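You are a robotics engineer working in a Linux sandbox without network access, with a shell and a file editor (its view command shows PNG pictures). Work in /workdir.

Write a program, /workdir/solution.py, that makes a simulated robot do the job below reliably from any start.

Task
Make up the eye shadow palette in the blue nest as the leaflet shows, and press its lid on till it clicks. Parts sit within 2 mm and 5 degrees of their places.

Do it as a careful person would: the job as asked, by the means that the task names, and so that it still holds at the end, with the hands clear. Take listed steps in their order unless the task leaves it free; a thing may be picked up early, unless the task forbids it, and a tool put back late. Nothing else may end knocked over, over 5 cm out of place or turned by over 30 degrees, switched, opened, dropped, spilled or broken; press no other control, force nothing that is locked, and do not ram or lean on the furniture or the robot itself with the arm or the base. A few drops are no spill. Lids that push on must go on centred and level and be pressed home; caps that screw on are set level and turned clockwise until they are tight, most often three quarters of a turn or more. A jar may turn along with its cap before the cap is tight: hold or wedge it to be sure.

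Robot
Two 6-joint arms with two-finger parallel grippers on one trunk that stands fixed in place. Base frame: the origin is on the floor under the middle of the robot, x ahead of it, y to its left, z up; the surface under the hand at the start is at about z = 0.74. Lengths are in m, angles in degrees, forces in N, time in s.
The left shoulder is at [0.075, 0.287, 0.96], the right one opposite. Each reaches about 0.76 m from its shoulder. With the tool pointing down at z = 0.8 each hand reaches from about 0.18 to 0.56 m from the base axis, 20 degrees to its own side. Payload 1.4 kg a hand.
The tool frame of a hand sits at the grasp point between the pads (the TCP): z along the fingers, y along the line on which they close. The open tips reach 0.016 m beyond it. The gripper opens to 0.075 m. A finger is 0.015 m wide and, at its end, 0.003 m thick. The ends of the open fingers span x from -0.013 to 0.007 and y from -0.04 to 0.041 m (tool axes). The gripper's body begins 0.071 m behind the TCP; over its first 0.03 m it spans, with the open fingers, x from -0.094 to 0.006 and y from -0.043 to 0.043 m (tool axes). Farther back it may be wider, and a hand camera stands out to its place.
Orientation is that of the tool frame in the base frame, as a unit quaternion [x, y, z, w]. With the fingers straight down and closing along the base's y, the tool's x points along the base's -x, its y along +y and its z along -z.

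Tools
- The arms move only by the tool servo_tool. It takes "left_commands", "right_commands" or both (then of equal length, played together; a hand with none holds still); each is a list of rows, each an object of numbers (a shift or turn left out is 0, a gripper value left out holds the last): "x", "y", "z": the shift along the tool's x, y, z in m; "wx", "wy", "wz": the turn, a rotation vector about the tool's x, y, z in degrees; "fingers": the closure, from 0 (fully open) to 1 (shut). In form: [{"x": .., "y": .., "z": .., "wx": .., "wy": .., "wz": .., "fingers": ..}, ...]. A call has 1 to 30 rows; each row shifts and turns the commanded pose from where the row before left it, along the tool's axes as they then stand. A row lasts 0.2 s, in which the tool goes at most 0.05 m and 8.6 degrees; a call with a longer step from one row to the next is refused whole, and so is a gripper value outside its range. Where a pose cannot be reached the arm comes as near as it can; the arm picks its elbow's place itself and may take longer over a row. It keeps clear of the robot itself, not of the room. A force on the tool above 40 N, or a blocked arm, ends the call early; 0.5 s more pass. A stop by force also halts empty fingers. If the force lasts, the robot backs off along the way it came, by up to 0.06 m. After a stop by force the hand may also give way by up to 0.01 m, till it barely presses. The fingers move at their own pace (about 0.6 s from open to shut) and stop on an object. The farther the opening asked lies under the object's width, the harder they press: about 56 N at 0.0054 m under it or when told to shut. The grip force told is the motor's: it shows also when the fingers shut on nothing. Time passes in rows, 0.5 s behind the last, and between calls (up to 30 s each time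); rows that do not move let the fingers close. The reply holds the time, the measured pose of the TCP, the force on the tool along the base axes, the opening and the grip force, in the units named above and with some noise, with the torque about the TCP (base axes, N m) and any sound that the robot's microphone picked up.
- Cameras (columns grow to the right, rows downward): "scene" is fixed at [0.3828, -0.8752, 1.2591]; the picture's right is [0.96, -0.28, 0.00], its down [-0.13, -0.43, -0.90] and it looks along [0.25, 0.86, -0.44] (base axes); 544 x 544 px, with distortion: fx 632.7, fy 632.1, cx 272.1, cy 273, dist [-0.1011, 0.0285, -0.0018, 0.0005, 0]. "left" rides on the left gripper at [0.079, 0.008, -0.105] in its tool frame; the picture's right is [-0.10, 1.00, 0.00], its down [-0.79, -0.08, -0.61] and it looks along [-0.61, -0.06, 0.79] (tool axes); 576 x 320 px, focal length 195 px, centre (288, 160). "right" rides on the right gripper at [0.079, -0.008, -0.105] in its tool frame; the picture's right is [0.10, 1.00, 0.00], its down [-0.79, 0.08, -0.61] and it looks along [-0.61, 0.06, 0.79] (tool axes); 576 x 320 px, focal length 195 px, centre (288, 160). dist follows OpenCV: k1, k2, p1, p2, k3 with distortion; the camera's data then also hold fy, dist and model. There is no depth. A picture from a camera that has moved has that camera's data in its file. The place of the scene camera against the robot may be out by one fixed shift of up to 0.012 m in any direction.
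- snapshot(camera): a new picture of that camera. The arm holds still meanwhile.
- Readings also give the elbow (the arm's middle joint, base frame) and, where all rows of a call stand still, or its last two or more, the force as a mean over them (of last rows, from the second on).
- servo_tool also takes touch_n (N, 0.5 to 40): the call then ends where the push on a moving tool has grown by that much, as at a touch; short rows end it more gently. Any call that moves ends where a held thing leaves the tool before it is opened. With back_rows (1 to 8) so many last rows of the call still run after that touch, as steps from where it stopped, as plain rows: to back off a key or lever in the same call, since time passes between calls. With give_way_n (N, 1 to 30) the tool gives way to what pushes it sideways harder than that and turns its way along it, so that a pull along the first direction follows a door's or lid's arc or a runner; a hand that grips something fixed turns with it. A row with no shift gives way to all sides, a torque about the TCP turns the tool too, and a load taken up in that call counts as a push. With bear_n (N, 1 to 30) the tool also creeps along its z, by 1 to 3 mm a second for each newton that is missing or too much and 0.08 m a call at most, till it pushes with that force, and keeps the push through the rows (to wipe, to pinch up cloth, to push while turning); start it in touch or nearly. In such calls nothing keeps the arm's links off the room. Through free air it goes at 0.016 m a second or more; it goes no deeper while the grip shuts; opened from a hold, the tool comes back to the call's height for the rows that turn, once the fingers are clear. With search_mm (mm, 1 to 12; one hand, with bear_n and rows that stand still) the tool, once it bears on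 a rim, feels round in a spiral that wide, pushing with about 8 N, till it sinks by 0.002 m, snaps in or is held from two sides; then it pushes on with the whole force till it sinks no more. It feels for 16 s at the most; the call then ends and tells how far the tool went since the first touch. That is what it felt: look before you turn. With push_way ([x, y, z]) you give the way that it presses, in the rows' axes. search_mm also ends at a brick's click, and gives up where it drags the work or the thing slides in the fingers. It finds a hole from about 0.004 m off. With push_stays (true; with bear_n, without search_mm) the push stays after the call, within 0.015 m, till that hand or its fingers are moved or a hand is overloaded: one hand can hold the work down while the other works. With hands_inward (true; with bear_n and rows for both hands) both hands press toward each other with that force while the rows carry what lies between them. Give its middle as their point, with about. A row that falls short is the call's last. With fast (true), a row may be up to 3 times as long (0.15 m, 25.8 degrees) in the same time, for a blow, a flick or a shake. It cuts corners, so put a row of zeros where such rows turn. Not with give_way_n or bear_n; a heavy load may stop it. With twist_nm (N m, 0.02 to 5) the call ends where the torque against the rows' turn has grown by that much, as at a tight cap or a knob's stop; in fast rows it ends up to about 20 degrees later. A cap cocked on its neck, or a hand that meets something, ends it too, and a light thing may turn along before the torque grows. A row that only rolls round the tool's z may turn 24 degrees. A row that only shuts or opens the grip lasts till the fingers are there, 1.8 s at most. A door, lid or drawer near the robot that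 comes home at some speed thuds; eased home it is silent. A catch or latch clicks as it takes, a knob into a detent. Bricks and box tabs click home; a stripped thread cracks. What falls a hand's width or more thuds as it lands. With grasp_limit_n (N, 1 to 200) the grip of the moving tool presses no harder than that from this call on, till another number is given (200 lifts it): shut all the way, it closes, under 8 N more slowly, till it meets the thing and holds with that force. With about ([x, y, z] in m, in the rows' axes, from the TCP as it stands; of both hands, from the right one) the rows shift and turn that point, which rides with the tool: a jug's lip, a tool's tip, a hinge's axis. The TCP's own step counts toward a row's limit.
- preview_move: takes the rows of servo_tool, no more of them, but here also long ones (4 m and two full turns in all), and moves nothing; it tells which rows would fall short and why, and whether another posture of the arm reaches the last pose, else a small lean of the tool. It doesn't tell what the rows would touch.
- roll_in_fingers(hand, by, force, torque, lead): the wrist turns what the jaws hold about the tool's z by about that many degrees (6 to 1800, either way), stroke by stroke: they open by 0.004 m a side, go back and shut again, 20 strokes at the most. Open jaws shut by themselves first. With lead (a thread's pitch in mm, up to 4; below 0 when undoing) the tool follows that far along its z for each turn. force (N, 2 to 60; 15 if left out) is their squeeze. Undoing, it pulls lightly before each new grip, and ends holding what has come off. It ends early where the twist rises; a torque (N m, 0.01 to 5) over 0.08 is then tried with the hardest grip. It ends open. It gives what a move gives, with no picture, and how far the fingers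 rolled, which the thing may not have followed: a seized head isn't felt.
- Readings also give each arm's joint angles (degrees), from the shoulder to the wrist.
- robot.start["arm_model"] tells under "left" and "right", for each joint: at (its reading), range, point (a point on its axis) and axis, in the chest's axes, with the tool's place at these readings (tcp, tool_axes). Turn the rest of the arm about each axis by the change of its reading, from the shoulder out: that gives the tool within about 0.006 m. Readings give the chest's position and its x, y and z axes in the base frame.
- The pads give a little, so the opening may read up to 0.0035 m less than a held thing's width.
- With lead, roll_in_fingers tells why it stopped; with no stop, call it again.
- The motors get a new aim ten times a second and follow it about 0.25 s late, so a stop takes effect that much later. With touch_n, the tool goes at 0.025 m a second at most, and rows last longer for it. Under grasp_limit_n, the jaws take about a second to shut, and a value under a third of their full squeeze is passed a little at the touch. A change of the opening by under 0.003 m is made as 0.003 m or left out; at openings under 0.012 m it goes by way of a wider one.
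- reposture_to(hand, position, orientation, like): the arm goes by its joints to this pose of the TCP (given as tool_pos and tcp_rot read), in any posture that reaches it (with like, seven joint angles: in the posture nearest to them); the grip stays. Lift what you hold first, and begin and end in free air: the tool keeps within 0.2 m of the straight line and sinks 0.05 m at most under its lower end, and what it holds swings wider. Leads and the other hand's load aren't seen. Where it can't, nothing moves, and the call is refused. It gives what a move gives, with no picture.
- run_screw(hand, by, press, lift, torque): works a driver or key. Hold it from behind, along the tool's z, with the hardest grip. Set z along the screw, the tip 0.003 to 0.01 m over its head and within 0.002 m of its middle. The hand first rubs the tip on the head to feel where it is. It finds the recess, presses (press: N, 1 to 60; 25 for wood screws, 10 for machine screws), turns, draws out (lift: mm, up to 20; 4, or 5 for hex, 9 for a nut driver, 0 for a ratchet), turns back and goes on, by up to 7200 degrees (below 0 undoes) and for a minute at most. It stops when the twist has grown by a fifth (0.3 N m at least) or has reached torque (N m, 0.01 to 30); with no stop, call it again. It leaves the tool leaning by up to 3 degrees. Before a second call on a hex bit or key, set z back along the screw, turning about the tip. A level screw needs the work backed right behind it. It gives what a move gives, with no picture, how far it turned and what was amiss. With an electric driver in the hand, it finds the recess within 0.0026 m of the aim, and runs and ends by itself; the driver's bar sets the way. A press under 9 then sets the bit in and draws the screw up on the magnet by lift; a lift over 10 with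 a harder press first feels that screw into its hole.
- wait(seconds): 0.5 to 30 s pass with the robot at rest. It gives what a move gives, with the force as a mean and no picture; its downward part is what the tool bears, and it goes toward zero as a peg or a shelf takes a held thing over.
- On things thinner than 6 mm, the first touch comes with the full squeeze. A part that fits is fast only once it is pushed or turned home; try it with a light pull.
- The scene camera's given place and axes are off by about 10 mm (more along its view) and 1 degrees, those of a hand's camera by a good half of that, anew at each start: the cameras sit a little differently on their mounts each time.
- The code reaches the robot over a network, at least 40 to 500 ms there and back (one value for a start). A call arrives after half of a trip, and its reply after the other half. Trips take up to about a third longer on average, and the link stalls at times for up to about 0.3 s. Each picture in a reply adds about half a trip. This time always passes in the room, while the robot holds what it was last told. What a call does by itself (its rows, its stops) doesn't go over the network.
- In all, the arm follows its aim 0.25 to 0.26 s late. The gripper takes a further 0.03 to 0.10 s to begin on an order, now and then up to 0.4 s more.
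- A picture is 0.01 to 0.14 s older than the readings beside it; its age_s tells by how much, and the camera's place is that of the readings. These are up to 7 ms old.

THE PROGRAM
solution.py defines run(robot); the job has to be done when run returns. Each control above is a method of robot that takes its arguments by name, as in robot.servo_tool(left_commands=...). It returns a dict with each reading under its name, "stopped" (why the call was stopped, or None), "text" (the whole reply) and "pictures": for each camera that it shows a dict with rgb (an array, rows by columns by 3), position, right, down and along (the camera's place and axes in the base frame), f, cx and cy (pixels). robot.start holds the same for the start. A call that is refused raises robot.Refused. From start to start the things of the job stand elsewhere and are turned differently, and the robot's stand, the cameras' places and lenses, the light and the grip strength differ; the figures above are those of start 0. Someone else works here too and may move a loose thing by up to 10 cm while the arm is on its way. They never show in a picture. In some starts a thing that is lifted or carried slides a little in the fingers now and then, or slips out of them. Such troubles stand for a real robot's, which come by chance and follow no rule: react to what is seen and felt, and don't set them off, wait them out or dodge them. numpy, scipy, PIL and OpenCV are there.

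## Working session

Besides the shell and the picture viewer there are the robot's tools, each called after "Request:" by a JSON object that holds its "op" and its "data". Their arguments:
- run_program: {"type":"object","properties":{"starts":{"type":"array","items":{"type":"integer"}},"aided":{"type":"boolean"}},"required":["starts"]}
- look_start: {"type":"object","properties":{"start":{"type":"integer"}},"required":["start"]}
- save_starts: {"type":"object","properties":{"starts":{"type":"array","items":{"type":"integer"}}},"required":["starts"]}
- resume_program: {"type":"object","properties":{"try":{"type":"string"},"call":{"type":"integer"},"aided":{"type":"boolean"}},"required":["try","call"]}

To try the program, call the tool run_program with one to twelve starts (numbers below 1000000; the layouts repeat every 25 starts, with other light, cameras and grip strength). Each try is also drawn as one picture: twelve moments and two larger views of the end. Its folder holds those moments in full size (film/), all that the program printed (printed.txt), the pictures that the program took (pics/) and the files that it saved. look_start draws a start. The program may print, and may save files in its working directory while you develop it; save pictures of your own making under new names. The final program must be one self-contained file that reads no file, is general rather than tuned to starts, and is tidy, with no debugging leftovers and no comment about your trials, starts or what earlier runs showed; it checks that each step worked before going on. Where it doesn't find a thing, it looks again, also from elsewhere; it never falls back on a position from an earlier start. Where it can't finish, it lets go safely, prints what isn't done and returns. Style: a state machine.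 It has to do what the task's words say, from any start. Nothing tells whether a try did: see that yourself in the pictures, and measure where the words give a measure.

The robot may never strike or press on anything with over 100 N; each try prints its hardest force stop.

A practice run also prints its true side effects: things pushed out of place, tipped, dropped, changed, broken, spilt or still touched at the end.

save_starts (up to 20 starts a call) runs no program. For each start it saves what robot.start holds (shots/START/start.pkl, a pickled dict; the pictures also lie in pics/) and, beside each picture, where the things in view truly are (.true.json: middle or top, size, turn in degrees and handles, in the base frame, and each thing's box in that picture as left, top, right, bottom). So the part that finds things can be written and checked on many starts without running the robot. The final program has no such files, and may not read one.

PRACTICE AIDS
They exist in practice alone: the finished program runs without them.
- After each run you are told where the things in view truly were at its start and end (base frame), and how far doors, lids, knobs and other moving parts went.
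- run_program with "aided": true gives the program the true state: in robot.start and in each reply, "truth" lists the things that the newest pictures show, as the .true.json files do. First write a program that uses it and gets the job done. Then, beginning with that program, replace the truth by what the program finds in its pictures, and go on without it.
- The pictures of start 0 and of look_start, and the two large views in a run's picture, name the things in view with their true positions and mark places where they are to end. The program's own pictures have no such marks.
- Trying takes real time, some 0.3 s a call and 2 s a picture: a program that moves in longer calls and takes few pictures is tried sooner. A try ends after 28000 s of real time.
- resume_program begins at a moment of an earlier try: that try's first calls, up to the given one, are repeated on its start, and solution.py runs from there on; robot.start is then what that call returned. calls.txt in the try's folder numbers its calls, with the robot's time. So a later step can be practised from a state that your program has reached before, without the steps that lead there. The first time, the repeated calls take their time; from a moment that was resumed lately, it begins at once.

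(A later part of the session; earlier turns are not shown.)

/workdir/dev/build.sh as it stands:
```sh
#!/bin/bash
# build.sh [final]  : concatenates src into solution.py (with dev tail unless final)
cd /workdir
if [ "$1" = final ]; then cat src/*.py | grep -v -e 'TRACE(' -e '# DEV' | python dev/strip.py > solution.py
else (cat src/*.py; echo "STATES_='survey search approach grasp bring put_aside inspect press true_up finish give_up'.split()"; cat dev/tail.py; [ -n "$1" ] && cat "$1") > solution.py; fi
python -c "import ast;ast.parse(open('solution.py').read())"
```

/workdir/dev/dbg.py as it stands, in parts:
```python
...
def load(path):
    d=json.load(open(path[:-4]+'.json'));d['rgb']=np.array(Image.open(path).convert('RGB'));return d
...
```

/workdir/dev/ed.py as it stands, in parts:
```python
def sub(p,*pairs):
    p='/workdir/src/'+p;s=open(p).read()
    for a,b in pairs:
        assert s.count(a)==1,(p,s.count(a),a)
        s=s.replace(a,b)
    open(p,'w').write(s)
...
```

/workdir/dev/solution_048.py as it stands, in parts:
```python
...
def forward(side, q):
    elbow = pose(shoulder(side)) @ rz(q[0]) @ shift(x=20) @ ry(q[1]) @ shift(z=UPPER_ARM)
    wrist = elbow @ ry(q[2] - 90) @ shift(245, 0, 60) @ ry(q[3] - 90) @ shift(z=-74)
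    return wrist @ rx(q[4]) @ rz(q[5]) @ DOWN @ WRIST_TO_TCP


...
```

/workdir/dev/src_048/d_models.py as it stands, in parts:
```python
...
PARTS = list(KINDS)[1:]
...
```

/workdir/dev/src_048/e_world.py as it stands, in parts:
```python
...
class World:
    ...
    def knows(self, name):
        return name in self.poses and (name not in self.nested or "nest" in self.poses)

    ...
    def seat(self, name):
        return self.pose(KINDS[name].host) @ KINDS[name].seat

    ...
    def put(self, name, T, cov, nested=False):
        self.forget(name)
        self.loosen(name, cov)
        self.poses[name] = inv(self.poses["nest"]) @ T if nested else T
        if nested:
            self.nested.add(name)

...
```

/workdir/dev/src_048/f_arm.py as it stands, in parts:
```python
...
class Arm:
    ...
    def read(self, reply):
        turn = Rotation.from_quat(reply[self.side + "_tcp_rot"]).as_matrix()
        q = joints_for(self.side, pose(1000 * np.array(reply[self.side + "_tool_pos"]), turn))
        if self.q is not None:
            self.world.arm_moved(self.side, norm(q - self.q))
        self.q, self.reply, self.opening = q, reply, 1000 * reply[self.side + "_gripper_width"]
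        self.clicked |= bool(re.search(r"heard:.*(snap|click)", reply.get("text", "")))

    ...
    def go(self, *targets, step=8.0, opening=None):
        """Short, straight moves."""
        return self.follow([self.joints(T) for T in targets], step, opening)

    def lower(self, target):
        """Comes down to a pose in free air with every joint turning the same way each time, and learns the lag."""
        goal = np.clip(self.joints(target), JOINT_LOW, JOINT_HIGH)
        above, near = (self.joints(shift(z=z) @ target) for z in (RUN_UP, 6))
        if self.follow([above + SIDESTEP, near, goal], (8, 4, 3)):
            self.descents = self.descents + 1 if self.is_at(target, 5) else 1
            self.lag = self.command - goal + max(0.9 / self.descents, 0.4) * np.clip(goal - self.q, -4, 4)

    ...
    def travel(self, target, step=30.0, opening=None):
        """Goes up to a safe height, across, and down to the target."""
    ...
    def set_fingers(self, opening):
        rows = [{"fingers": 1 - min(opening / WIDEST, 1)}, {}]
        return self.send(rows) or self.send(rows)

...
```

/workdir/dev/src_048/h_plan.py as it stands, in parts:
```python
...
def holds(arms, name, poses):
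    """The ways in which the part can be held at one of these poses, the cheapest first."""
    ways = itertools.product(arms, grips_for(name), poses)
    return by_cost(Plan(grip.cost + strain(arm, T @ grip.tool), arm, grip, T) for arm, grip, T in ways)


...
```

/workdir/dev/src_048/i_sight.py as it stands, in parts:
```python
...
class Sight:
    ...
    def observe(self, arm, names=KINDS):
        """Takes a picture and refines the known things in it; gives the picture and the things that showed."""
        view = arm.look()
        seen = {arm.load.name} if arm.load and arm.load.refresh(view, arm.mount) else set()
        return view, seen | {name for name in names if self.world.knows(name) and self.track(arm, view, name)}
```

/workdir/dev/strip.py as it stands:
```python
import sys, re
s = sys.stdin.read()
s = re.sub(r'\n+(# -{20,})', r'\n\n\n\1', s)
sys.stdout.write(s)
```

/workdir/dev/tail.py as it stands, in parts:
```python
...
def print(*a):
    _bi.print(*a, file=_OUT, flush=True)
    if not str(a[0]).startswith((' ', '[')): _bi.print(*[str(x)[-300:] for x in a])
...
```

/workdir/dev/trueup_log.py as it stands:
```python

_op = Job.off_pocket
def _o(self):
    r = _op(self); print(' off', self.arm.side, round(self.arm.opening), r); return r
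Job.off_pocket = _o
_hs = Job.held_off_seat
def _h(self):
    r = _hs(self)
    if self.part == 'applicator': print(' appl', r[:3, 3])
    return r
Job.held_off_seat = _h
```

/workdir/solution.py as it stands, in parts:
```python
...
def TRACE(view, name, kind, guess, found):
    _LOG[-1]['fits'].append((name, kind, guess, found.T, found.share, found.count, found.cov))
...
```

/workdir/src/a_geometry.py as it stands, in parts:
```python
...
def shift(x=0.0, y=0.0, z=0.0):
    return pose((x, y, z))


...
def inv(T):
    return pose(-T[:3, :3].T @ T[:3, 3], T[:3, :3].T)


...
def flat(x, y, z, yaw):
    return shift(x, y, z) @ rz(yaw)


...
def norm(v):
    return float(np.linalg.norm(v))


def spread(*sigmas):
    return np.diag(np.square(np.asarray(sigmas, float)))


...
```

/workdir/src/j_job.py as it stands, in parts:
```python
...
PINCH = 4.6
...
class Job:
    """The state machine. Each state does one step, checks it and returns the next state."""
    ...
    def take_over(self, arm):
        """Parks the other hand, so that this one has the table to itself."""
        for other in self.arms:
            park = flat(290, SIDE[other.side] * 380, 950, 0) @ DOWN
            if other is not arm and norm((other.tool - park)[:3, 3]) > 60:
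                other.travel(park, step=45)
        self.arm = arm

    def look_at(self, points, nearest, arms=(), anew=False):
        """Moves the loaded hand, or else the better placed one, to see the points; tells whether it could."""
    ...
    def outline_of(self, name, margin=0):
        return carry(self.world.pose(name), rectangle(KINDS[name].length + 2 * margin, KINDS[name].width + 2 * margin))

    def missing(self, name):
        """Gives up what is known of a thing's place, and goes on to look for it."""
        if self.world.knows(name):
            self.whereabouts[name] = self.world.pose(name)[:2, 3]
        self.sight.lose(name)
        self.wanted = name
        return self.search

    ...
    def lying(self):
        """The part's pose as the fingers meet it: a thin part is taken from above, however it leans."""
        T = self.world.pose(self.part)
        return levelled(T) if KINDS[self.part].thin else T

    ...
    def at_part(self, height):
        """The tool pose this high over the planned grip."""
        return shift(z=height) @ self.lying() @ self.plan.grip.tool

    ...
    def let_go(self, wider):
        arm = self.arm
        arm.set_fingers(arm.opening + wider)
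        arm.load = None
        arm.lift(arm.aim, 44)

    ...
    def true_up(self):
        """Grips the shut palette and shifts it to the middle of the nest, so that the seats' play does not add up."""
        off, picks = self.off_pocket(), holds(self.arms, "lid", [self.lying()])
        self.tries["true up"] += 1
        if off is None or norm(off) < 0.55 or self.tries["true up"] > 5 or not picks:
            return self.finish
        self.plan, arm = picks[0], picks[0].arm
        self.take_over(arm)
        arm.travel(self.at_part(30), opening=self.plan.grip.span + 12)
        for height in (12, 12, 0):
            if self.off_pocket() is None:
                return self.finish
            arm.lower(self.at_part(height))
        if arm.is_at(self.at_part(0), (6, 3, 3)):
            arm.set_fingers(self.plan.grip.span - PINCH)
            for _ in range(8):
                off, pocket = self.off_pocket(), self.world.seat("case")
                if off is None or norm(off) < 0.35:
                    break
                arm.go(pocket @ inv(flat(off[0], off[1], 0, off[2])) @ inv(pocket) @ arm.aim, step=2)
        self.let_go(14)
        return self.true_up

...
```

Request:
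{"op": "run_program", "data": {"starts": [212,214,215,218,220,222,233], "aided": true}}

```text
start 212: the program ran to its end; ended at 984 s after 545 calls; force stops 0; side effects: none; picture: runs/051_start212/film.png
truly, at the start (base frame, m): palette nest middle [0.451, -0.094, 0.748], turned 67.0 degrees; palette case middle [0.48, 0.265, 0.757], turned -112.0 degrees; palette insert middle [0.562, 0.231, 0.757], turned -112.0 degrees; eye shadow pan middle [0.6, -0.334, 0.756], turned -84.0 degrees; eye shadow pan middle [0.607, -0.402, 0.756], turned -84.0 degrees; eye shadow pan middle [0.615, -0.469, 0.756], turned -84.0 degrees; eye shadow pan middle [0.52, -0.343, 0.756], turned -84.0 degrees; eye shadow pan middle [0.528, -0.41, 0.756], turned -84.0 degrees; eye shadow pan middle [0.535, -0.478, 0.756], turned -84.0 degrees; shadow applicator middle [0.443, -0.42, 0.756], turned -84.0 degrees; palette lid middle [0.643, 0.198, 0.757], turned -112.0 degrees; gift box middle [0.19, 0.69, 0.885], turned 0.0 degrees; second palette tray middle [0.523, -0.411, 0.746], turned -84.0 degrees; small parcel middle [0.4, 0.75, 0.9], turned 0.0 degrees; first palette tray middle [0.562, 0.231, 0.75], turned -112.0 degrees
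truly, at the end (base frame, m): palette nest middle [0.451, -0.094, 0.748], turned 67.0 degrees; palette case middle [0.444, -0.092, 0.757], turned 67.0 degrees; palette insert middle [0.445, -0.092, 0.761], turned 67.0 degrees; eye shadow pan middle [0.443, -0.078, 0.765], turned -113.0 degrees; eye shadow pan middle [0.413, -0.149, 0.765], turned -113.0 degrees; eye shadow pan middle [0.464, -0.03, 0.765], turned -114.0 degrees; eye shadow pan middle [0.423, -0.125, 0.765], turned -113.0 degrees; eye shadow pan middle [0.453, -0.054, 0.765], turned 67.0 degrees; eye shadow pan middle [0.433, -0.101, 0.765], turned 67.0 degrees; shadow applicator middle [0.459, -0.098, 0.765], turned 67.0 degrees; palette lid middle [0.444, -0.092, 0.767], turned -113.0 degrees; second palette tray middle [0.523, -0.411, 0.746], turned -84.0 degrees; gift box middle [0.19, 0.69, 0.885], turned 0.0 degrees; first palette tray middle [0.562, 0.231, 0.75], turned -112.0 degrees; small parcel middle [0.4, 0.75, 0.9], turned 0.0 degrees; yellow t-shirt middle [0.31, -0.736, 0.775], its own corners (two of the hem, then the upper outer ends) [[0.305, -0.817, 0.742], [0.287, -0.741, 0.741], [0.408, -0.72, 0.741], [0.237, -0.797, 0.743]], the middle of its top edge [0.362, -0.644, 0.742], 17% lying open
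The palette is made up, and its lid has clicked.

start 214: the program ran to its end; ended at 868 s after 486 calls; force stops 0; side effects: none; picture: runs/051_start214/film.png
truly, at the start (base frame, m): palette nest middle [0.428, 0.058, 0.748], turned 27.0 degrees; palette case middle [0.464, 0.359, 0.757], turned -81.0 degrees; palette insert middle [0.551, 0.373, 0.757], turned -81.0 degrees; eye shadow pan middle [0.633, -0.316, 0.756], turned -103.0 degrees; eye shadow pan middle [0.618, -0.383, 0.756], turned -103.0 degrees; eye shadow pan middle [0.603, -0.449, 0.756], turned -103.0 degrees; eye shadow pan middle [0.554, -0.299, 0.756], turned -103.0 degrees; eye shadow pan middle [0.54, -0.365, 0.756], turned -103.0 degrees; eye shadow pan middle [0.525, -0.431, 0.756], turned -103.0 degrees; shadow applicator middle [0.457, -0.346, 0.756], turned -103.0 degrees; palette lid middle [0.638, 0.386, 0.757], turned -81.0 degrees; yellow t-shirt middle [0.31, -0.686, 0.775], its own corners (two of the hem, then the upper outer ends) [[0.305, -0.767, 0.742], [0.287, -0.691, 0.741], [0.408, -0.67, 0.741], [0.237, -0.747, 0.743]], the middle of its top edge [0.362, -0.594, 0.742], 17% lying open; gift box middle [0.19, 0.74, 0.885], turned 0.0 degrees; second palette tray middle [0.535, -0.364, 0.746], turned -103.0 degrees; gift box lid middle [0.19, 0.817, 0.977], turned to 110.0 degrees (shut 0.0, open 115.0); first palette tray middle [0.551, 0.373, 0.75], turned -81.0 degrees
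truly, at the end (base frame, m): palette nest middle [0.428, 0.058, 0.748], turned 27.0 degrees; palette case middle [0.424, 0.065, 0.757], turned -153.0 degrees; palette insert middle [0.424, 0.064, 0.761], turned 27.0 degrees; eye shadow pan middle [0.433, 0.077, 0.765], turned 27.0 degrees; eye shadow pan middle [0.364, 0.041, 0.765], turned 27.0 degrees; eye shadow pan middle [0.48, 0.1, 0.765], turned 27.0 degrees; eye shadow pan middle [0.387, 0.052, 0.765], turned -153.0 degrees; eye shadow pan middle [0.456, 0.089, 0.765], turned 27.0 degrees; eye shadow pan middle [0.41, 0.065, 0.765], turned 27.0 degrees; shadow applicator middle [0.433, 0.051, 0.765], turned 27.0 degrees; palette lid middle [0.424, 0.065, 0.767], turned 27.0 degrees; second palette tray middle [0.535, -0.364, 0.746], turned -103.0 degrees; first palette tray middle [0.551, 0.373, 0.75], turned -81.0 degrees; yellow t-shirt middle [0.31, -0.686, 0.775], its own corners (two of the hem, then the upper outer ends) [[0.305, -0.767, 0.742], [0.287, -0.691, 0.741], [0.408, -0.67, 0.741], [0.237, -0.747, 0.743]], the middle of its top edge [0.362, -0.594, 0.742], 17% lying open; gift box middle [0.19, 0.74, 0.885], turned 0.0 degrees; small parcel middle [0.4, 0.8, 0.9], turned 0.0 degrees
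truly, parts that move: gift box lid turns from 0 (shut) to 115 (open) degrees: 110 at the start, 110 to 110 on the way, 110 at the end
The palette is made up, and its lid has clicked.

start 215: the program ran to its end; ended at 958 s after 474 calls; force stops 0; side effects: none; picture: runs/051_start215/film.png
truly, at the start (base frame, m): palette nest middle [0.479, 0.05, 0.748], turned -113.0 degrees; palette case middle [0.444, 0.373, 0.757], turned -105.0 degrees; palette insert middle [0.529, 0.351, 0.757], turned -105.0 degrees; eye shadow pan middle [0.632, -0.269, 0.756], turned -100.0 degrees; eye shadow pan middle [0.62, -0.336, 0.756], turned -100.0 degrees; eye shadow pan middle [0.608, -0.403, 0.756], turned -100.0 degrees; eye shadow pan middle [0.553, -0.256, 0.756], turned -100.0 degrees; eye shadow pan middle [0.541, -0.323, 0.756], turned -100.0 degrees; eye shadow pan middle [0.53, -0.39, 0.756], turned -100.0 degrees; shadow applicator middle [0.458, -0.308, 0.756], turned -100.0 degrees; palette lid middle [0.614, 0.329, 0.757], turned -105.0 degrees; yellow t-shirt middle [0.31, -0.686, 0.775], its own corners (two of the hem, then the upper outer ends) [[0.305, -0.767, 0.742], [0.287, -0.691, 0.741], [0.408, -0.67, 0.741], [0.237, -0.747, 0.743]], the middle of its top edge [0.362, -0.594, 0.742], 17% lying open; gift box middle [0.19, 0.74, 0.885], turned 0.0 degrees; gift box lid middle [0.19, 0.817, 0.977], turned to 110.0 degrees (shut 0.0, open 115.0); first palette tray middle [0.529, 0.351, 0.75], turned -105.0 degrees; small parcel middle [0.4, 0.8, 0.9], turned 0.0 degrees
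truly, at the end (base frame, m): palette nest middle [0.479, 0.051, 0.748], turned -113.0 degrees; palette case middle [0.486, 0.048, 0.757], turned 67.0 degrees; palette insert middle [0.487, 0.048, 0.761], turned -113.0 degrees; eye shadow pan middle [0.488, 0.033, 0.765], turned -113.0 degrees; eye shadow pan middle [0.519, 0.105, 0.765], turned 67.0 degrees; eye shadow pan middle [0.468, -0.014, 0.765], turned -113.0 degrees; eye shadow pan middle [0.509, 0.081, 0.765], turned 66.0 degrees; eye shadow pan middle [0.478, 0.009, 0.765], turned 67.0 degrees; eye shadow pan middle [0.498, 0.057, 0.765], turned 67.0 degrees; shadow applicator middle [0.473, 0.054, 0.765], turned 67.0 degrees; palette lid middle [0.486, 0.048, 0.767], turned -113.0 degrees; second palette tray middle [0.536, -0.322, 0.746], turned -100.0 degrees; first palette tray middle [0.529, 0.351, 0.75], turned -105.0 degrees; yellow t-shirt middle [0.31, -0.686, 0.775], its own corners (two of the hem, then the upper outer ends) [[0.305, -0.767, 0.742], [0.287, -0.691, 0.741], [0.408, -0.67, 0.741], [0.237, -0.747, 0.743]], the middle of its top edge [0.362, -0.594, 0.742], 17% lying open; gift box middle [0.19, 0.74, 0.885], turned 0.0 degrees; small parcel middle [0.4, 0.8, 0.9], turned 0.0 degrees
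truly, parts that move: gift box lid turns from 0 (shut) to 115 (open) degrees: 110 at the start, 110 to 110 on the way, 110 at the end
The palette is made up, and its lid has clicked.

start 218: the program ran to its end; ended at 779 s after 358 calls; force stops 0; side effects: none; picture: runs/051_start218/film.png
truly, at the start (base frame, m): palette nest middle [0.449, 0.011, 0.748], turned -93.0 degrees; palette case middle [0.454, 0.379, 0.757], turned -113.0 degrees; palette insert middle [0.535, 0.344, 0.757], turned -113.0 degrees; eye shadow pan middle [0.63, -0.259, 0.756], turned -106.0 degrees; eye shadow pan middle [0.611, -0.324, 0.756], turned -106.0 degrees; eye shadow pan middle [0.592, -0.39, 0.756], turned -106.0 degrees; eye shadow pan middle [0.553, -0.237, 0.756], turned -106.0 degrees; eye shadow pan middle [0.534, -0.302, 0.756], turned -106.0 degrees; eye shadow pan middle [0.515, -0.367, 0.756], turned -106.0 degrees; shadow applicator middle [0.452, -0.278, 0.756], turned -106.0 degrees; palette lid middle [0.615, 0.31, 0.757], turned -113.0 degrees; yellow t-shirt middle [0.31, -0.686, 0.775], its own corners (two of the hem, then the upper outer ends) [[0.305, -0.767, 0.742], [0.287, -0.691, 0.741], [0.408, -0.67, 0.741], [0.237, -0.747, 0.743]], the middle of its top edge [0.362, -0.594, 0.742], 17% lying open; second palette tray middle [0.529, -0.301, 0.746], turned -106.0 degrees; first palette tray middle [0.535, 0.344, 0.75], turned -113.0 degrees
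truly, at the end (base frame, m): palette nest middle [0.45, 0.011, 0.748], turned -93.0 degrees; palette case middle [0.457, 0.011, 0.757], turned 87.0 degrees; palette insert middle [0.457, 0.011, 0.761], turned -93.0 degrees; eye shadow pan middle [0.463, -0.002, 0.765], turned -93.0 degrees; eye shadow pan middle [0.467, 0.076, 0.765], turned -93.0 degrees; eye shadow pan middle [0.461, -0.055, 0.765], turned -93.0 degrees; eye shadow pan middle [0.466, 0.05, 0.765], turned -93.0 degrees; eye shadow pan middle [0.463, -0.028, 0.765], turned -93.0 degrees; eye shadow pan middle [0.465, 0.024, 0.765], turned 87.0 degrees; shadow applicator middle [0.441, 0.011, 0.765], turned -93.0 degrees; palette lid middle [0.457, 0.011, 0.767], turned 87.0 degrees; second palette tray middle [0.529, -0.301, 0.746], turned -106.0 degrees; first palette tray middle [0.535, 0.344, 0.75], turned -113.0 degrees; yellow t-shirt middle [0.31, -0.686, 0.775], its own corners (two of the hem, then the upper outer ends) [[0.305, -0.767, 0.742], [0.287, -0.691, 0.741], [0.408, -0.67, 0.741], [0.237, -0.747, 0.743]], the middle of its top edge [0.362, -0.594, 0.742], 17% lying open; gift box middle [0.19, 0.74, 0.885], turned 0.0 degrees; small parcel middle [0.4, 0.8, 0.9], turned 0.0 degrees
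truly, parts that move: gift box lid turns from 0 (shut) to 115 (open) degrees: 110 at the start, 110 to 110 on the way, 110 at the end
The palette is made up, and its lid has clicked.

start 220: the program ran to its end; ended at 814 s after 388 calls; force stops 0; side effects: none; picture: runs/051_start220/film.png
truly, at the start (base frame, m): palette nest middle [0.421, -0.058, 0.748], turned 23.0 degrees; palette case middle [0.458, 0.232, 0.757], turned -76.0 degrees; palette insert middle [0.543, 0.253, 0.757], turned -76.0 degrees; eye shadow pan middle [0.577, -0.351, 0.756], turned -89.0 degrees; eye shadow pan middle [0.578, -0.419, 0.756], turned -89.0 degrees; eye shadow pan middle [0.578, -0.487, 0.756], turned -89.0 degrees; eye shadow pan middle [0.497, -0.352, 0.756], turned -89.0 degrees; eye shadow pan middle [0.498, -0.42, 0.756], turned -89.0 degrees; eye shadow pan middle [0.498, -0.488, 0.756], turned -89.0 degrees; shadow applicator middle [0.413, -0.421, 0.756], turned -89.0 degrees; palette lid middle [0.629, 0.274, 0.757], turned -76.0 degrees; first palette tray middle [0.543, 0.253, 0.75], turned -76.0 degrees; yellow t-shirt middle [0.31, -0.786, 0.775], its own corners (two of the hem, then the upper outer ends) [[0.305, -0.867, 0.742], [0.287, -0.791, 0.741], [0.408, -0.77, 0.741], [0.237, -0.847, 0.743]], the middle of its top edge [0.362, -0.694, 0.742], 17% lying open; second palette tray middle [0.493, -0.42, 0.746], turned -89.0 degrees
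truly, at the end (base frame, m): palette nest middle [0.421, -0.058, 0.748], turned 23.0 degrees; palette case middle [0.418, -0.05, 0.757], turned 22.0 degrees; palette insert middle [0.418, -0.05, 0.761], turned 22.0 degrees; eye shadow pan middle [0.428, -0.039, 0.765], turned -158.0 degrees; eye shadow pan middle [0.356, -0.069, 0.765], turned -157.0 degrees; eye shadow pan middle [0.476, -0.019, 0.765], turned 23.0 degrees; eye shadow pan middle [0.38, -0.059, 0.765], turned -158.0 degrees; eye shadow pan middle [0.452, -0.03, 0.765], turned -158.0 degrees; eye shadow pan middle [0.404, -0.049, 0.765], turned 22.0 degrees; shadow applicator middle [0.424, -0.065, 0.765], turned -158.0 degrees; palette lid middle [0.418, -0.05, 0.767], turned -158.0 degrees; second palette tray middle [0.493, -0.42, 0.746], turned -89.0 degrees; gift box middle [0.19, 0.64, 0.885], turned 0.0 degrees; small parcel middle [0.4, 0.7, 0.9], turned 0.0 degrees; gift box lid middle [0.19, 0.717, 0.977], turned to 110.0 degrees (shut 0.0, open 115.0); first palette tray middle [0.543, 0.253, 0.75], turned -76.0 degrees
truly, parts that move: gift box lid turns from 0 (shut) to 115 (open) degrees: 110 at the start, 110 to 110 on the way, 110 at the end
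The palette is made up, and its lid has clicked.

start 222: the program ran to its end; ended at 758 s after 365 calls; force stops 0; side effects: none; picture: runs/051_start222/film.png
truly, at the start (base frame, m): palette nest middle [0.384, -0.03, 0.748], turned -1.0 degrees; palette case middle [0.431, 0.206, 0.757], turned -91.0 degrees; palette insert middle [0.519, 0.204, 0.757], turned -91.0 degrees; eye shadow pan middle [0.61, -0.289, 0.756], turned -96.0 degrees; eye shadow pan middle [0.604, -0.357, 0.756], turned -96.0 degrees; eye shadow pan middle [0.597, -0.425, 0.756], turned -96.0 degrees; eye shadow pan middle [0.531, -0.282, 0.756], turned -96.0 degrees; eye shadow pan middle [0.524, -0.349, 0.756], turned -96.0 degrees; eye shadow pan middle [0.517, -0.417, 0.756], turned -96.0 degrees; shadow applicator middle [0.439, -0.341, 0.756], turned -96.0 degrees; palette lid middle [0.607, 0.202, 0.757], turned -91.0 degrees; gift box middle [0.19, 0.69, 0.885], turned 0.0 degrees; yellow t-shirt middle [0.31, -0.736, 0.775], its own corners (two of the hem, then the upper outer ends) [[0.305, -0.817, 0.742], [0.287, -0.741, 0.741], [0.408, -0.72, 0.741], [0.237, -0.797, 0.743]], the middle of its top edge [0.362, -0.644, 0.742], 17% lying open; small parcel middle [0.4, 0.75, 0.9], turned 0.0 degrees; gift box lid middle [0.19, 0.767, 0.977], turned to 110.0 degrees (shut 0.0, open 115.0); first palette tray middle [0.519, 0.204, 0.75], turned -91.0 degrees
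truly, at the end (base frame, m): palette nest middle [0.384, -0.03, 0.748], turned -1.0 degrees; palette case middle [0.384, -0.022, 0.757], turned 179.0 degrees; palette insert middle [0.384, -0.023, 0.761], turned -1.0 degrees; eye shadow pan middle [0.398, -0.016, 0.765], turned -1.0 degrees; eye shadow pan middle [0.319, -0.015, 0.765], turned -1.0 degrees; eye shadow pan middle [0.449, -0.016, 0.765], turned -1.0 degrees; eye shadow pan middle [0.345, -0.015, 0.765], turned 179.0 degrees; eye shadow pan middle [0.424, -0.016, 0.765], turned 179.0 degrees; eye shadow pan middle [0.372, -0.015, 0.765], turned 179.0 degrees; shadow applicator middle [0.384, -0.038, 0.766], turned 179.0 degrees; palette lid middle [0.384, -0.022, 0.767], turned 179.0 degrees; second palette tray middle [0.519, -0.349, 0.746], turned -96.0 degrees; gift box middle [0.19, 0.69, 0.885], turned 0.0 degrees; first palette tray middle [0.519, 0.204, 0.75], turned -91.0 degrees; small parcel middle [0.4, 0.75, 0.9], turned 0.0 degrees; gift box lid middle [0.19, 0.767, 0.977], turned to 110.0 degrees (shut 0.0, open 115.0)
truly, parts that move: gift box lid turns from 0 (shut) to 115 (open) degrees: 110 at the start, 110 to 110 on the way, 110 at the end
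The palette is made up, and its lid has clicked.

start 233: the program ran to its end; ended at 907 s after 443 calls; force stops 0; side effects: none; picture: runs/051_start233/film.png
truly, at the start (base frame, m): palette nest middle [0.448, 0.094, 0.748], turned 156.0 degrees; palette case middle [0.466, 0.357, 0.757], turned -83.0 degrees; palette insert middle [0.553, 0.367, 0.757], turned -83.0 degrees; eye shadow pan middle [0.611, -0.235, 0.756], turned -86.0 degrees; eye shadow pan middle [0.616, -0.303, 0.756], turned -86.0 degrees; eye shadow pan middle [0.62, -0.37, 0.756], turned -86.0 degrees; eye shadow pan middle [0.531, -0.24, 0.756], turned -86.0 degrees; eye shadow pan middle [0.536, -0.308, 0.756], turned -86.0 degrees; eye shadow pan middle [0.54, -0.376, 0.756], turned -86.0 degrees; shadow applicator middle [0.451, -0.313, 0.756], turned -86.0 degrees; palette lid middle [0.641, 0.377, 0.757], turned -83.0 degrees; yellow t-shirt middle [0.31, -0.686, 0.775], its own corners (two of the hem, then the upper outer ends) [[0.305, -0.767, 0.742], [0.287, -0.691, 0.741], [0.408, -0.67, 0.741], [0.237, -0.747, 0.743]], the middle of its top edge [0.362, -0.594, 0.742], 17% lying open; gift box middle [0.19, 0.74, 0.885], turned 0.0 degrees; gift box lid middle [0.19, 0.817, 0.977], turned to 110.0 degrees (shut 0.0, open 115.0); small parcel middle [0.4, 0.8, 0.9], turned 0.0 degrees; second palette tray middle [0.531, -0.308, 0.746], turned -86.0 degrees
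truly, at the end (base frame, m): palette nest middle [0.448, 0.094, 0.748], turned 156.0 degrees; palette case middle [0.445, 0.087, 0.757], turned 157.0 degrees; palette insert middle [0.445, 0.087, 0.761], turned 156.0 degrees; eye shadow pan middle [0.43, 0.085, 0.765], turned -24.0 degrees; eye shadow pan middle [0.502, 0.054, 0.765], turned -25.0 degrees; eye shadow pan middle [0.381, 0.106, 0.765], turned -24.0 degrees; eye shadow pan middle [0.477, 0.065, 0.765], turned 156.0 degrees; eye shadow pan middle [0.406, 0.095, 0.765], turned -24.0 degrees; eye shadow pan middle [0.454, 0.075, 0.765], turned -24.0 degrees; shadow applicator middle [0.451, 0.101, 0.765], turned -23.0 degrees; palette lid middle [0.445, 0.087, 0.767], turned 156.0 degrees; second palette tray middle [0.531, -0.308, 0.746], turned -86.0 degrees; first palette tray middle [0.553, 0.367, 0.75], turned -83.0 degrees; yellow t-shirt middle [0.31, -0.686, 0.775], its own corners (two of the hem, then the upper outer ends) [[0.305, -0.767, 0.742], [0.287, -0.691, 0.741], [0.408, -0.67, 0.741], [0.237, -0.747, 0.743]], the middle of its top edge [0.362, -0.594, 0.742], 17% lying open; gift box middle [0.19, 0.74, 0.885], turned 0.0 degrees; small parcel middle [0.4, 0.8, 0.9], turned 0.0 degrees
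truly, parts that move: gift box lid turns from 0 (shut) to 115 (open) degrees: 110 at the start, 110 to 110 on the way, 110 at the end
The palette is made up, and its lid has clicked.
```

```bash
cd /workdir; python - <<'E'
import glob,re
for d in sorted(glob.glob('runs/051_start*')):
    L=open(d+'/dev.txt').read().split('\n')
    print(d[-3:],'appl',' '.join(re.sub(r'\s+',' ',l[6:]) for l in L if l.startswith(' appl')))
    s='';prev=None
    for i,l in enumerate(L):
        if l.startswith('[true_up'): s+='\n   T '+re.sub(r'\s+',' ',L[i+1][5:])
        elif l.startswith(' off') and not L[i-1].startswith('[true_up'):
            m=l.split(); 
            if int(m[2])<58: prev=re.sub(r'\s+',' ',l[l.find('['):]) if '[' in l else 'None'; s+='.'
            if i+1<len(L) and L[i+1].startswith('[true_up'): s+=' last '+str(prev)
            if 'None' in l: s+=' NONE'
    print(s[1:])
E
```

```text
212 appl [ 0.5 -5.5 4.8] [ 0.5 -5.5 4.8] [-0.9 -0.9 0.9] [-0.3 -0.9 2.3] [ 0.6 -0.6 1. ]
   T right 15 [ 0.1 -0.8 -0.1]........ last [-0. -0.5 -0.1]
   T right 69 [-0.3 -0.5 -0.1]........ last [-0.3 -0.4 -0. ]
   T right 69 [-0.5 -0.3 0. ]........ last [-0.3 -0.3 -0.1]
   T right 69 [-0.6 -0.8 -0.1]........ last [-0.4 -0.5 -0. ]
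   T right 69 [-0.6 -0.5 0. ]........ last [-0.4 -0.5 -0.1]
   T right 69 [-0.5 -0.4 -0. ]
214 appl [-0.2 -6.5 5.3] [-0.2 -6.5 5.3] [ 0.7 -0.6 0.3]
   T left 15 [-0. -0.7 -0. ]........ last [-0.2 -0.4 -0.1]
   T left 69 [-0.1 -0.7 0. ]........ last [-0.3 -0.4 -0. ]
   T left 69 [-0.3 -0.1 -0. ]
215 appl [-2.6 -7.3 5.3] [-2.6 -7.3 5.3] [-0.3 -0.2 0.3]
   T left 15 [-0.8 0.5 0. ]........ last [-0.3 0.3 0. ]
   T left 69 [-0.5 0.3 0. ].... last [-0.3 0.1 0.1]
   T left 69 [-0.5 0.3 0.1].... last [-0.3 0.1 -0. ]
   T left 69 [-0.5 0.2 0. ]
218 appl [-2.2 -6.2 4.2] [-2.2 -6.2 4.2] [-0.7 -1.8 3.7] [ 0.3 -0.6 0.4]
   T left 15 [ 0.1 -0.4 -0. ]
220 appl [ 0.6 -5.6 4.2] [ 0.6 -5.6 4.2] [ 0.1 -0.8 2.5]
   T left 16 [ 0.7 -1. 0.2]........ last [-0.6 -0.2 0.1]
   T right 69 [-0.5 -0.2 0. ]... last [-0.3 -0.1 0. ]
   T right 69 [-0.4 -0.9 0.2]........ last [ 0.4 -0.2 -0.2]
   T right 69 [ 0.3 -0.1 -0.2]
222 appl [ 0.6 -5.9 3. ] [ 0.6 -5.9 3. ] [ 0.4 -0.1 0.4]
   T left 15 [-0.3 -0.6 0. ]........ last [-0.1 -0.3 -0.1]
   T left 69 [-0.3 -0.3 -0. ]
233 appl [-0.1 -7.5 3. ] [-0.1 -7.5 3. ] [-0.3 -1.4 3.3] [-1.2 -0.6 2.5] [ 1.6 -0.5 2.4] [-0.9 0.6 2.4] [-1. -0.1 2.5] [-0.8 0.3 2.6]
   T left 15 [-0.8 -0.9 -0.5]..... last [-0.2 -0.2 0. ]
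   T left 69 [-0.1 -0.1 0.1]
```

```bash
cd /workdir && python - <<'E'
import pickle,numpy as np
exec(open('dev/solution_048.py').read())
np.set_printoptions(precision=1,suppress=True,linewidth=200)
for s in (212,214):
    M=[m for m in pickle.load(open('runs/051_start%d/moves.pkl'%s,'rb')) if m[2].startswith('true_up')]
    base=None;out=[]
    for m in M[:28]:
        T=forward(m[0],m[5])[:3,3]; C=forward(m[0],m[3])[:3,3]
        if m[7]=='true_up': base=(T,C); out.append('| shut' ); continue
        if m[7]=='go' and base: out.append('cmd%s got%s F%s'%((C-base[1])[:2],T-base[0],np.array(m[8]))) 
    print(s,[m[7] for m in M[:8]]); print('\n'.join(out[:12]))
E
grep -n "true_up" runs/051_start212/dev.txt | head -3
```

```text
212 ['go', 'lower', 'lower', 'lower', 'true_up', 'go', 'go', 'go']
| shut
cmd[-0.6  0.2] got[-0.1  0.3 -0. ] F[-0.3  0.   1.4]
cmd[-1.4  0.2] got[-0.1  0.3 -0. ] F[-0.2  0.2  1.3]
cmd[-2.   0.4] got[-0.2  0.8  0.2] F[ 0.  -0.2  1.3]
cmd[-2.7  0.5] got[ 0.   0.5 -0.1] F[1.1 0.7 0.4]
cmd[-3.5  0.6] got[-0.4  0.5 -0. ] F[0.4 0.9 2.4]
cmd[-4.   0.8] got[-0.4  0.4 -0. ] F[ 1.1 -0.1  2.1]
cmd[-4.5  1.1] got[-1.2  1.2 -0. ] F[0.8 0.7 0.9]
cmd[-5.   1.4] got[-1.3  1.4 -0. ] F[1.1 0.7 2.4]
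cmd[-9.5 -1.1] got[-8.8 -2.5 35.4] F[-0.2  0.1  0.5]
cmd[-1.1  0.8] got[-3.6 -1.3 26.4] F[ 0.3  0.2 -0.6]
| shut
214 ['go', 'lower', 'lower', 'lower', 'true_up', 'go', 'go', 'go']
| shut
cmd[0.  0.4] got[0.3 0.3 0. ] F[ 0.2 -0.3  1.6]
cmd[0.  0.9] got[0.3 0.3 0. ] F[0.6 0.  0.7]
cmd[0.  1.3] got[0.4 0.4 0. ] F[ 0.1 -0.4  1.2]
cmd[0.  1.8] got[0.7 0.8 0. ] F[ 0.2 -0.5  1. ]
cmd[-0.   2.2] got[0.7 0.8 0. ] F[0.8 0.  1.5]
cmd[0.  2.6] got[ 0.4  1.3 -0.3] F[-1.9  0.1  0.8]
cmd[-0.1  3.1] got[0.5 1.2 0. ] F[-0.4 -0.2  1. ]
cmd[-0.1  3.5] got[0.6 1.2 0. ] F[-0.3  0.2  1. ]
cmd[-4.6  6.7] got[-4.8  5.5 38.6] F[ 0.5 -0.7  0.1]
cmd[0.4 1.4] got[-2.5  2.3 28.7] F[-1.5  0.7  1. ]
| shut
261:[true_up lid c408 p155]
274:[true_up lid c435 p167]
287:[true_up lid c462 p179]
```

```bash
cd /workdir && python - <<'E'
exec(open('/workdir/dev/ed.py').read())
sub('j_job.py',
('norm(off) < 0.55 or self.tries["true up"] > 5','norm(off) < 0.6 or self.tries["true up"] > 4'),
('''                if off is None or norm(off) < 0.35:
                    break
                arm.go(pocket @ inv(flat(off[0], off[1], 0, off[2])) @ inv(pocket) @ arm.aim, step=2)
''','''                if off is None or norm(off) < 0.4:
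                    break
                x, y, yaw = -off / norm(off)
                arm.go(pocket @ flat(x, y, 0, yaw) @ inv(pocket) @ arm.aim, step=2)
'''))
E
cat dev/trueup_log.py > dev/exp_true.py; cat >> dev/exp_true.py <<'E'
def _survey(self):
    w = self.world
    if not w.knows("nest"): return self.missing("nest")
    for name in PARTS: w.put(name, w.seat(name), spread(1, 1, .1, .1, .1, .3), nested=True)
    self.done, self.part, self.shut = list(PARTS), "lid", True
    for arm in self.arms:
        self.look_at(self.outline_of("nest"), 220, [arm]); self.sight.observe(arm)
    return self.true_up
_fin = Job.finish
_R_ = [(2, 2), (-2, 2), (2, -2), (-2, -2), (0, 2), (2, 0)]
def _f(self):
    if not _R_: return _fin(self)
    print(' UPSET')
    self.plan = holds(self.arms, "lid", [self.lying()])[0]; arm = self.plan.arm; self.take_over(arm)
    arm.travel(self.at_part(30), opening=68); self.sight.observe(arm); arm.lower(self.at_part(12)); self.sight.observe(arm); arm.lower(self.at_part(0))
    arm.set_fingers(56 - PINCH); x, y = _R_.pop(); p = self.world.seat("case")
    arm.go(p @ shift(2 * x, 2 * y) @ inv(p) @ arm.aim, step=2); arm.go(p @ shift(-x, -y) @ inv(p) @ arm.aim, step=2)
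    self.let_go(14); self.tries["true up"] = 0
    return self.true_up
Job.survey, Job.finish = _survey, _f
E
dev/build.sh dev/exp_true.py && echo built
```

```text
built
```

Request:
{"op": "resume_program", "data": {"try": "051_start212", "call": 408, "aided": true}}

```text
start 212: the program ran to its end; ended at 1098 s after 172 calls; force stops 0; side effects: none; picture: runs/052_start212/film.png
truly, at the start (base frame, m): palette nest middle [0.451, -0.094, 0.748], turned 67.0 degrees; palette case middle [0.48, 0.265, 0.757], turned -112.0 degrees; palette insert middle [0.562, 0.231, 0.757], turned -112.0 degrees; eye shadow pan middle [0.6, -0.334, 0.756], turned -84.0 degrees; eye shadow pan middle [0.607, -0.402, 0.756], turned -84.0 degrees; eye shadow pan middle [0.615, -0.469, 0.756], turned -84.0 degrees; eye shadow pan middle [0.52, -0.343, 0.756], turned -84.0 degrees; eye shadow pan middle [0.528, -0.41, 0.756], turned -84.0 degrees; eye shadow pan middle [0.535, -0.478, 0.756], turned -84.0 degrees; shadow applicator middle [0.443, -0.42, 0.756], turned -84.0 degrees; palette lid middle [0.643, 0.198, 0.757], turned -112.0 degrees; gift box middle [0.19, 0.69, 0.885], turned 0.0 degrees; second palette tray middle [0.523, -0.411, 0.746], turned -84.0 degrees; small parcel middle [0.4, 0.75, 0.9], turned 0.0 degrees; first palette tray middle [0.562, 0.231, 0.75], turned -112.0 degrees
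truly, at the end (base frame, m): palette nest middle [0.451, -0.094, 0.748], turned 67.0 degrees; palette case middle [0.444, -0.091, 0.757], turned 67.0 degrees; palette insert middle [0.444, -0.091, 0.761], turned 67.0 degrees; eye shadow pan middle [0.442, -0.077, 0.765], turned -113.0 degrees; eye shadow pan middle [0.412, -0.148, 0.765], turned -113.0 degrees; eye shadow pan middle [0.463, -0.029, 0.765], turned -113.0 degrees; eye shadow pan middle [0.421, -0.124, 0.765], turned -114.0 degrees; eye shadow pan middle [0.453, -0.053, 0.765], turned 67.0 degrees; eye shadow pan middle [0.432, -0.1, 0.765], turned 66.0 degrees; shadow applicator middle [0.458, -0.097, 0.765], turned 66.0 degrees; palette lid middle [0.444, -0.091, 0.767], turned -113.0 degrees; second palette tray middle [0.523, -0.411, 0.746], turned -84.0 degrees; gift box middle [0.19, 0.69, 0.885], turned 0.0 degrees; first palette tray middle [0.562, 0.231, 0.75], turned -112.0 degrees; small parcel middle [0.4, 0.75, 0.9], turned 0.0 degrees; yellow t-shirt middle [0.31, -0.736, 0.775], its own corners (two of the hem, then the upper outer ends) [[0.305, -0.817, 0.742], [0.287, -0.741, 0.741], [0.408, -0.72, 0.741], [0.237, -0.797, 0.743]], the middle of its top edge [0.362, -0.644, 0.742], 17% lying open
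```

```bash
cd /workdir && cat > dev/tu.py <<'E'
import glob,re,sys
for d in sorted(glob.glob('runs/%s_start*'%sys.argv[1])):
    L=open(d+'/dev.txt').read().split('\n'); s=d[-3:]
    for i,l in enumerate(L):
        if l.startswith(' UPSET'): s+='\n'
        if l.startswith('[true_up'): s+=' T'+re.sub(r'\s+',' ',L[i+1][L[i+1].find('['):])
        elif l.startswith(' off') and not L[i-1].startswith('[true_up'):
            if int(l.split()[2])<58: s+='.'
            if 'None' in l: s+=' NONE'
        if 'Traceback' in l or 'STOP' in l: s+=l
    print(s)
E
python dev/tu.py 052
```

```text
212 T[-0.3 -0.2 -0.3]
 T[ 0.6 -0.3 -0.2]..... T[-0.2 0.1 0.1]
 T[-0.5 0.6 -0.1]...... T[-0.1 -0. -0.1]
 T[-0.2 -0.4 0. ]
 T[ 0.6 -0.4 -0.1]..... T[-0.3 0.3 0.2]
 T[-0.6 0.6 -0.2]...... T[-0.5 0. 0.1]
 T[ 0.1 0.2 -0.1]
```

```bash
cd /workdir && dev/build.sh final && cp -r src dev/src_053; awk 'length>120' solution.py | wc -l; grep -c "TRACE\|DEV\|UPSET\|pickle\|open(" solution.py; diff dev/solution_048.py solution.py
```

```text
0
0
8c8
<     choose -> press -> finish, once all parts are in
---
>     choose -> press -> true_up -> finish, once all parts are in
1228a1229
> IN_POCKET = spread(1.2, 1.2, 0.2, 0.1, 0.1, 0.7)
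1242c1243
<         self.direct, self.turn, self.border, self.rise = True, 0, 0.0, 0.0
---
>         self.direct, self.shut, self.turn, self.border, self.rise = True, False, 0, 0.0, 0.0
1387a1389,1397
>     def off_pocket(self):
>         """Looks how far the shut palette lies from the middle of the nest's pocket (x, y, yaw); None if it is gone."""
>         world = self.world
>         world.loosen("nest", NUDGED)
>         world.put("lid", world.seat("case") @ KINDS["lid"].seat, IN_POCKET, nested=True)
>         if len(self.sight.observe(self.arm, ("nest", "lid"))[1]) < 2:
>             return None
>         return gap(world.seat("case"), world.pose("lid"))[[0, 1, 5]]
> 
1589c1599,1601
<         if carry(off, kind.corners[:4])[:, 2].max() < (kind.sink + stop) / 2 + 0.3 and np.abs(off[:2, 3]).max() < 2.5:
---
>         sunk = carry(off, kind.corners[:4])[:, 2].max() < (kind.sink + stop) / 2 + 0.3
>         lengthwise = 0.8 if self.part == "applicator" and self.landings < 6 else 2.5
>         if sunk and (np.abs(off[:2, 3]) < (lengthwise, 2.5)).all():
1645c1657,1682
<         return self.finish
---
>         self.part, self.shut = "lid", True
>         return self.true_up
> 
>     def true_up(self):
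>         """Grips the shut palette and shifts it to the middle of the nest, so that the seats' play does not add up."""
>         off, picks = self.off_pocket(), holds(self.arms, "lid", [self.lying()])
>         self.tries["true up"] += 1
>         if off is None or norm(off) < 0.6 or self.tries["true up"] > 4 or not picks:
>             return self.finish
>         self.plan, arm = picks[0], picks[0].arm
>         self.take_over(arm)
>         arm.travel(self.at_part(30), opening=self.plan.grip.span + 12)
>         for height in (12, 12, 0):
>             if self.off_pocket() is None:
>                 return self.finish
>             arm.lower(self.at_part(height))
>         if arm.is_at(self.at_part(0), (6, 3, 3)):
>             arm.set_fingers(self.plan.grip.span - PINCH)
>             for _ in range(8):
>                 off, pocket = self.off_pocket(), self.world.seat("case")
>                 if off is None or norm(off) < 0.4:
>                     break
>                 x, y, yaw = -off / norm(off)
>                 arm.go(pocket @ flat(x, y, 0, yaw) @ inv(pocket) @ arm.aim, step=2)
>         self.let_go(14)
>         return self.true_up
1650,1651c1687,1691
<         print("Not done:", ", ".join([name for name in PARTS if name not in self.done] + ["pressing the lid on"]))
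<         if arm and arm.load:
---
>         undone = [name for name in PARTS if name not in self.done] + ["pressing the lid on"]
>         print("Not done:", "centring the palette in the nest" if self.shut else ", ".join(undone))
>         if self.shut:
>             self.let_go(14)
>         elif arm and arm.load:
```

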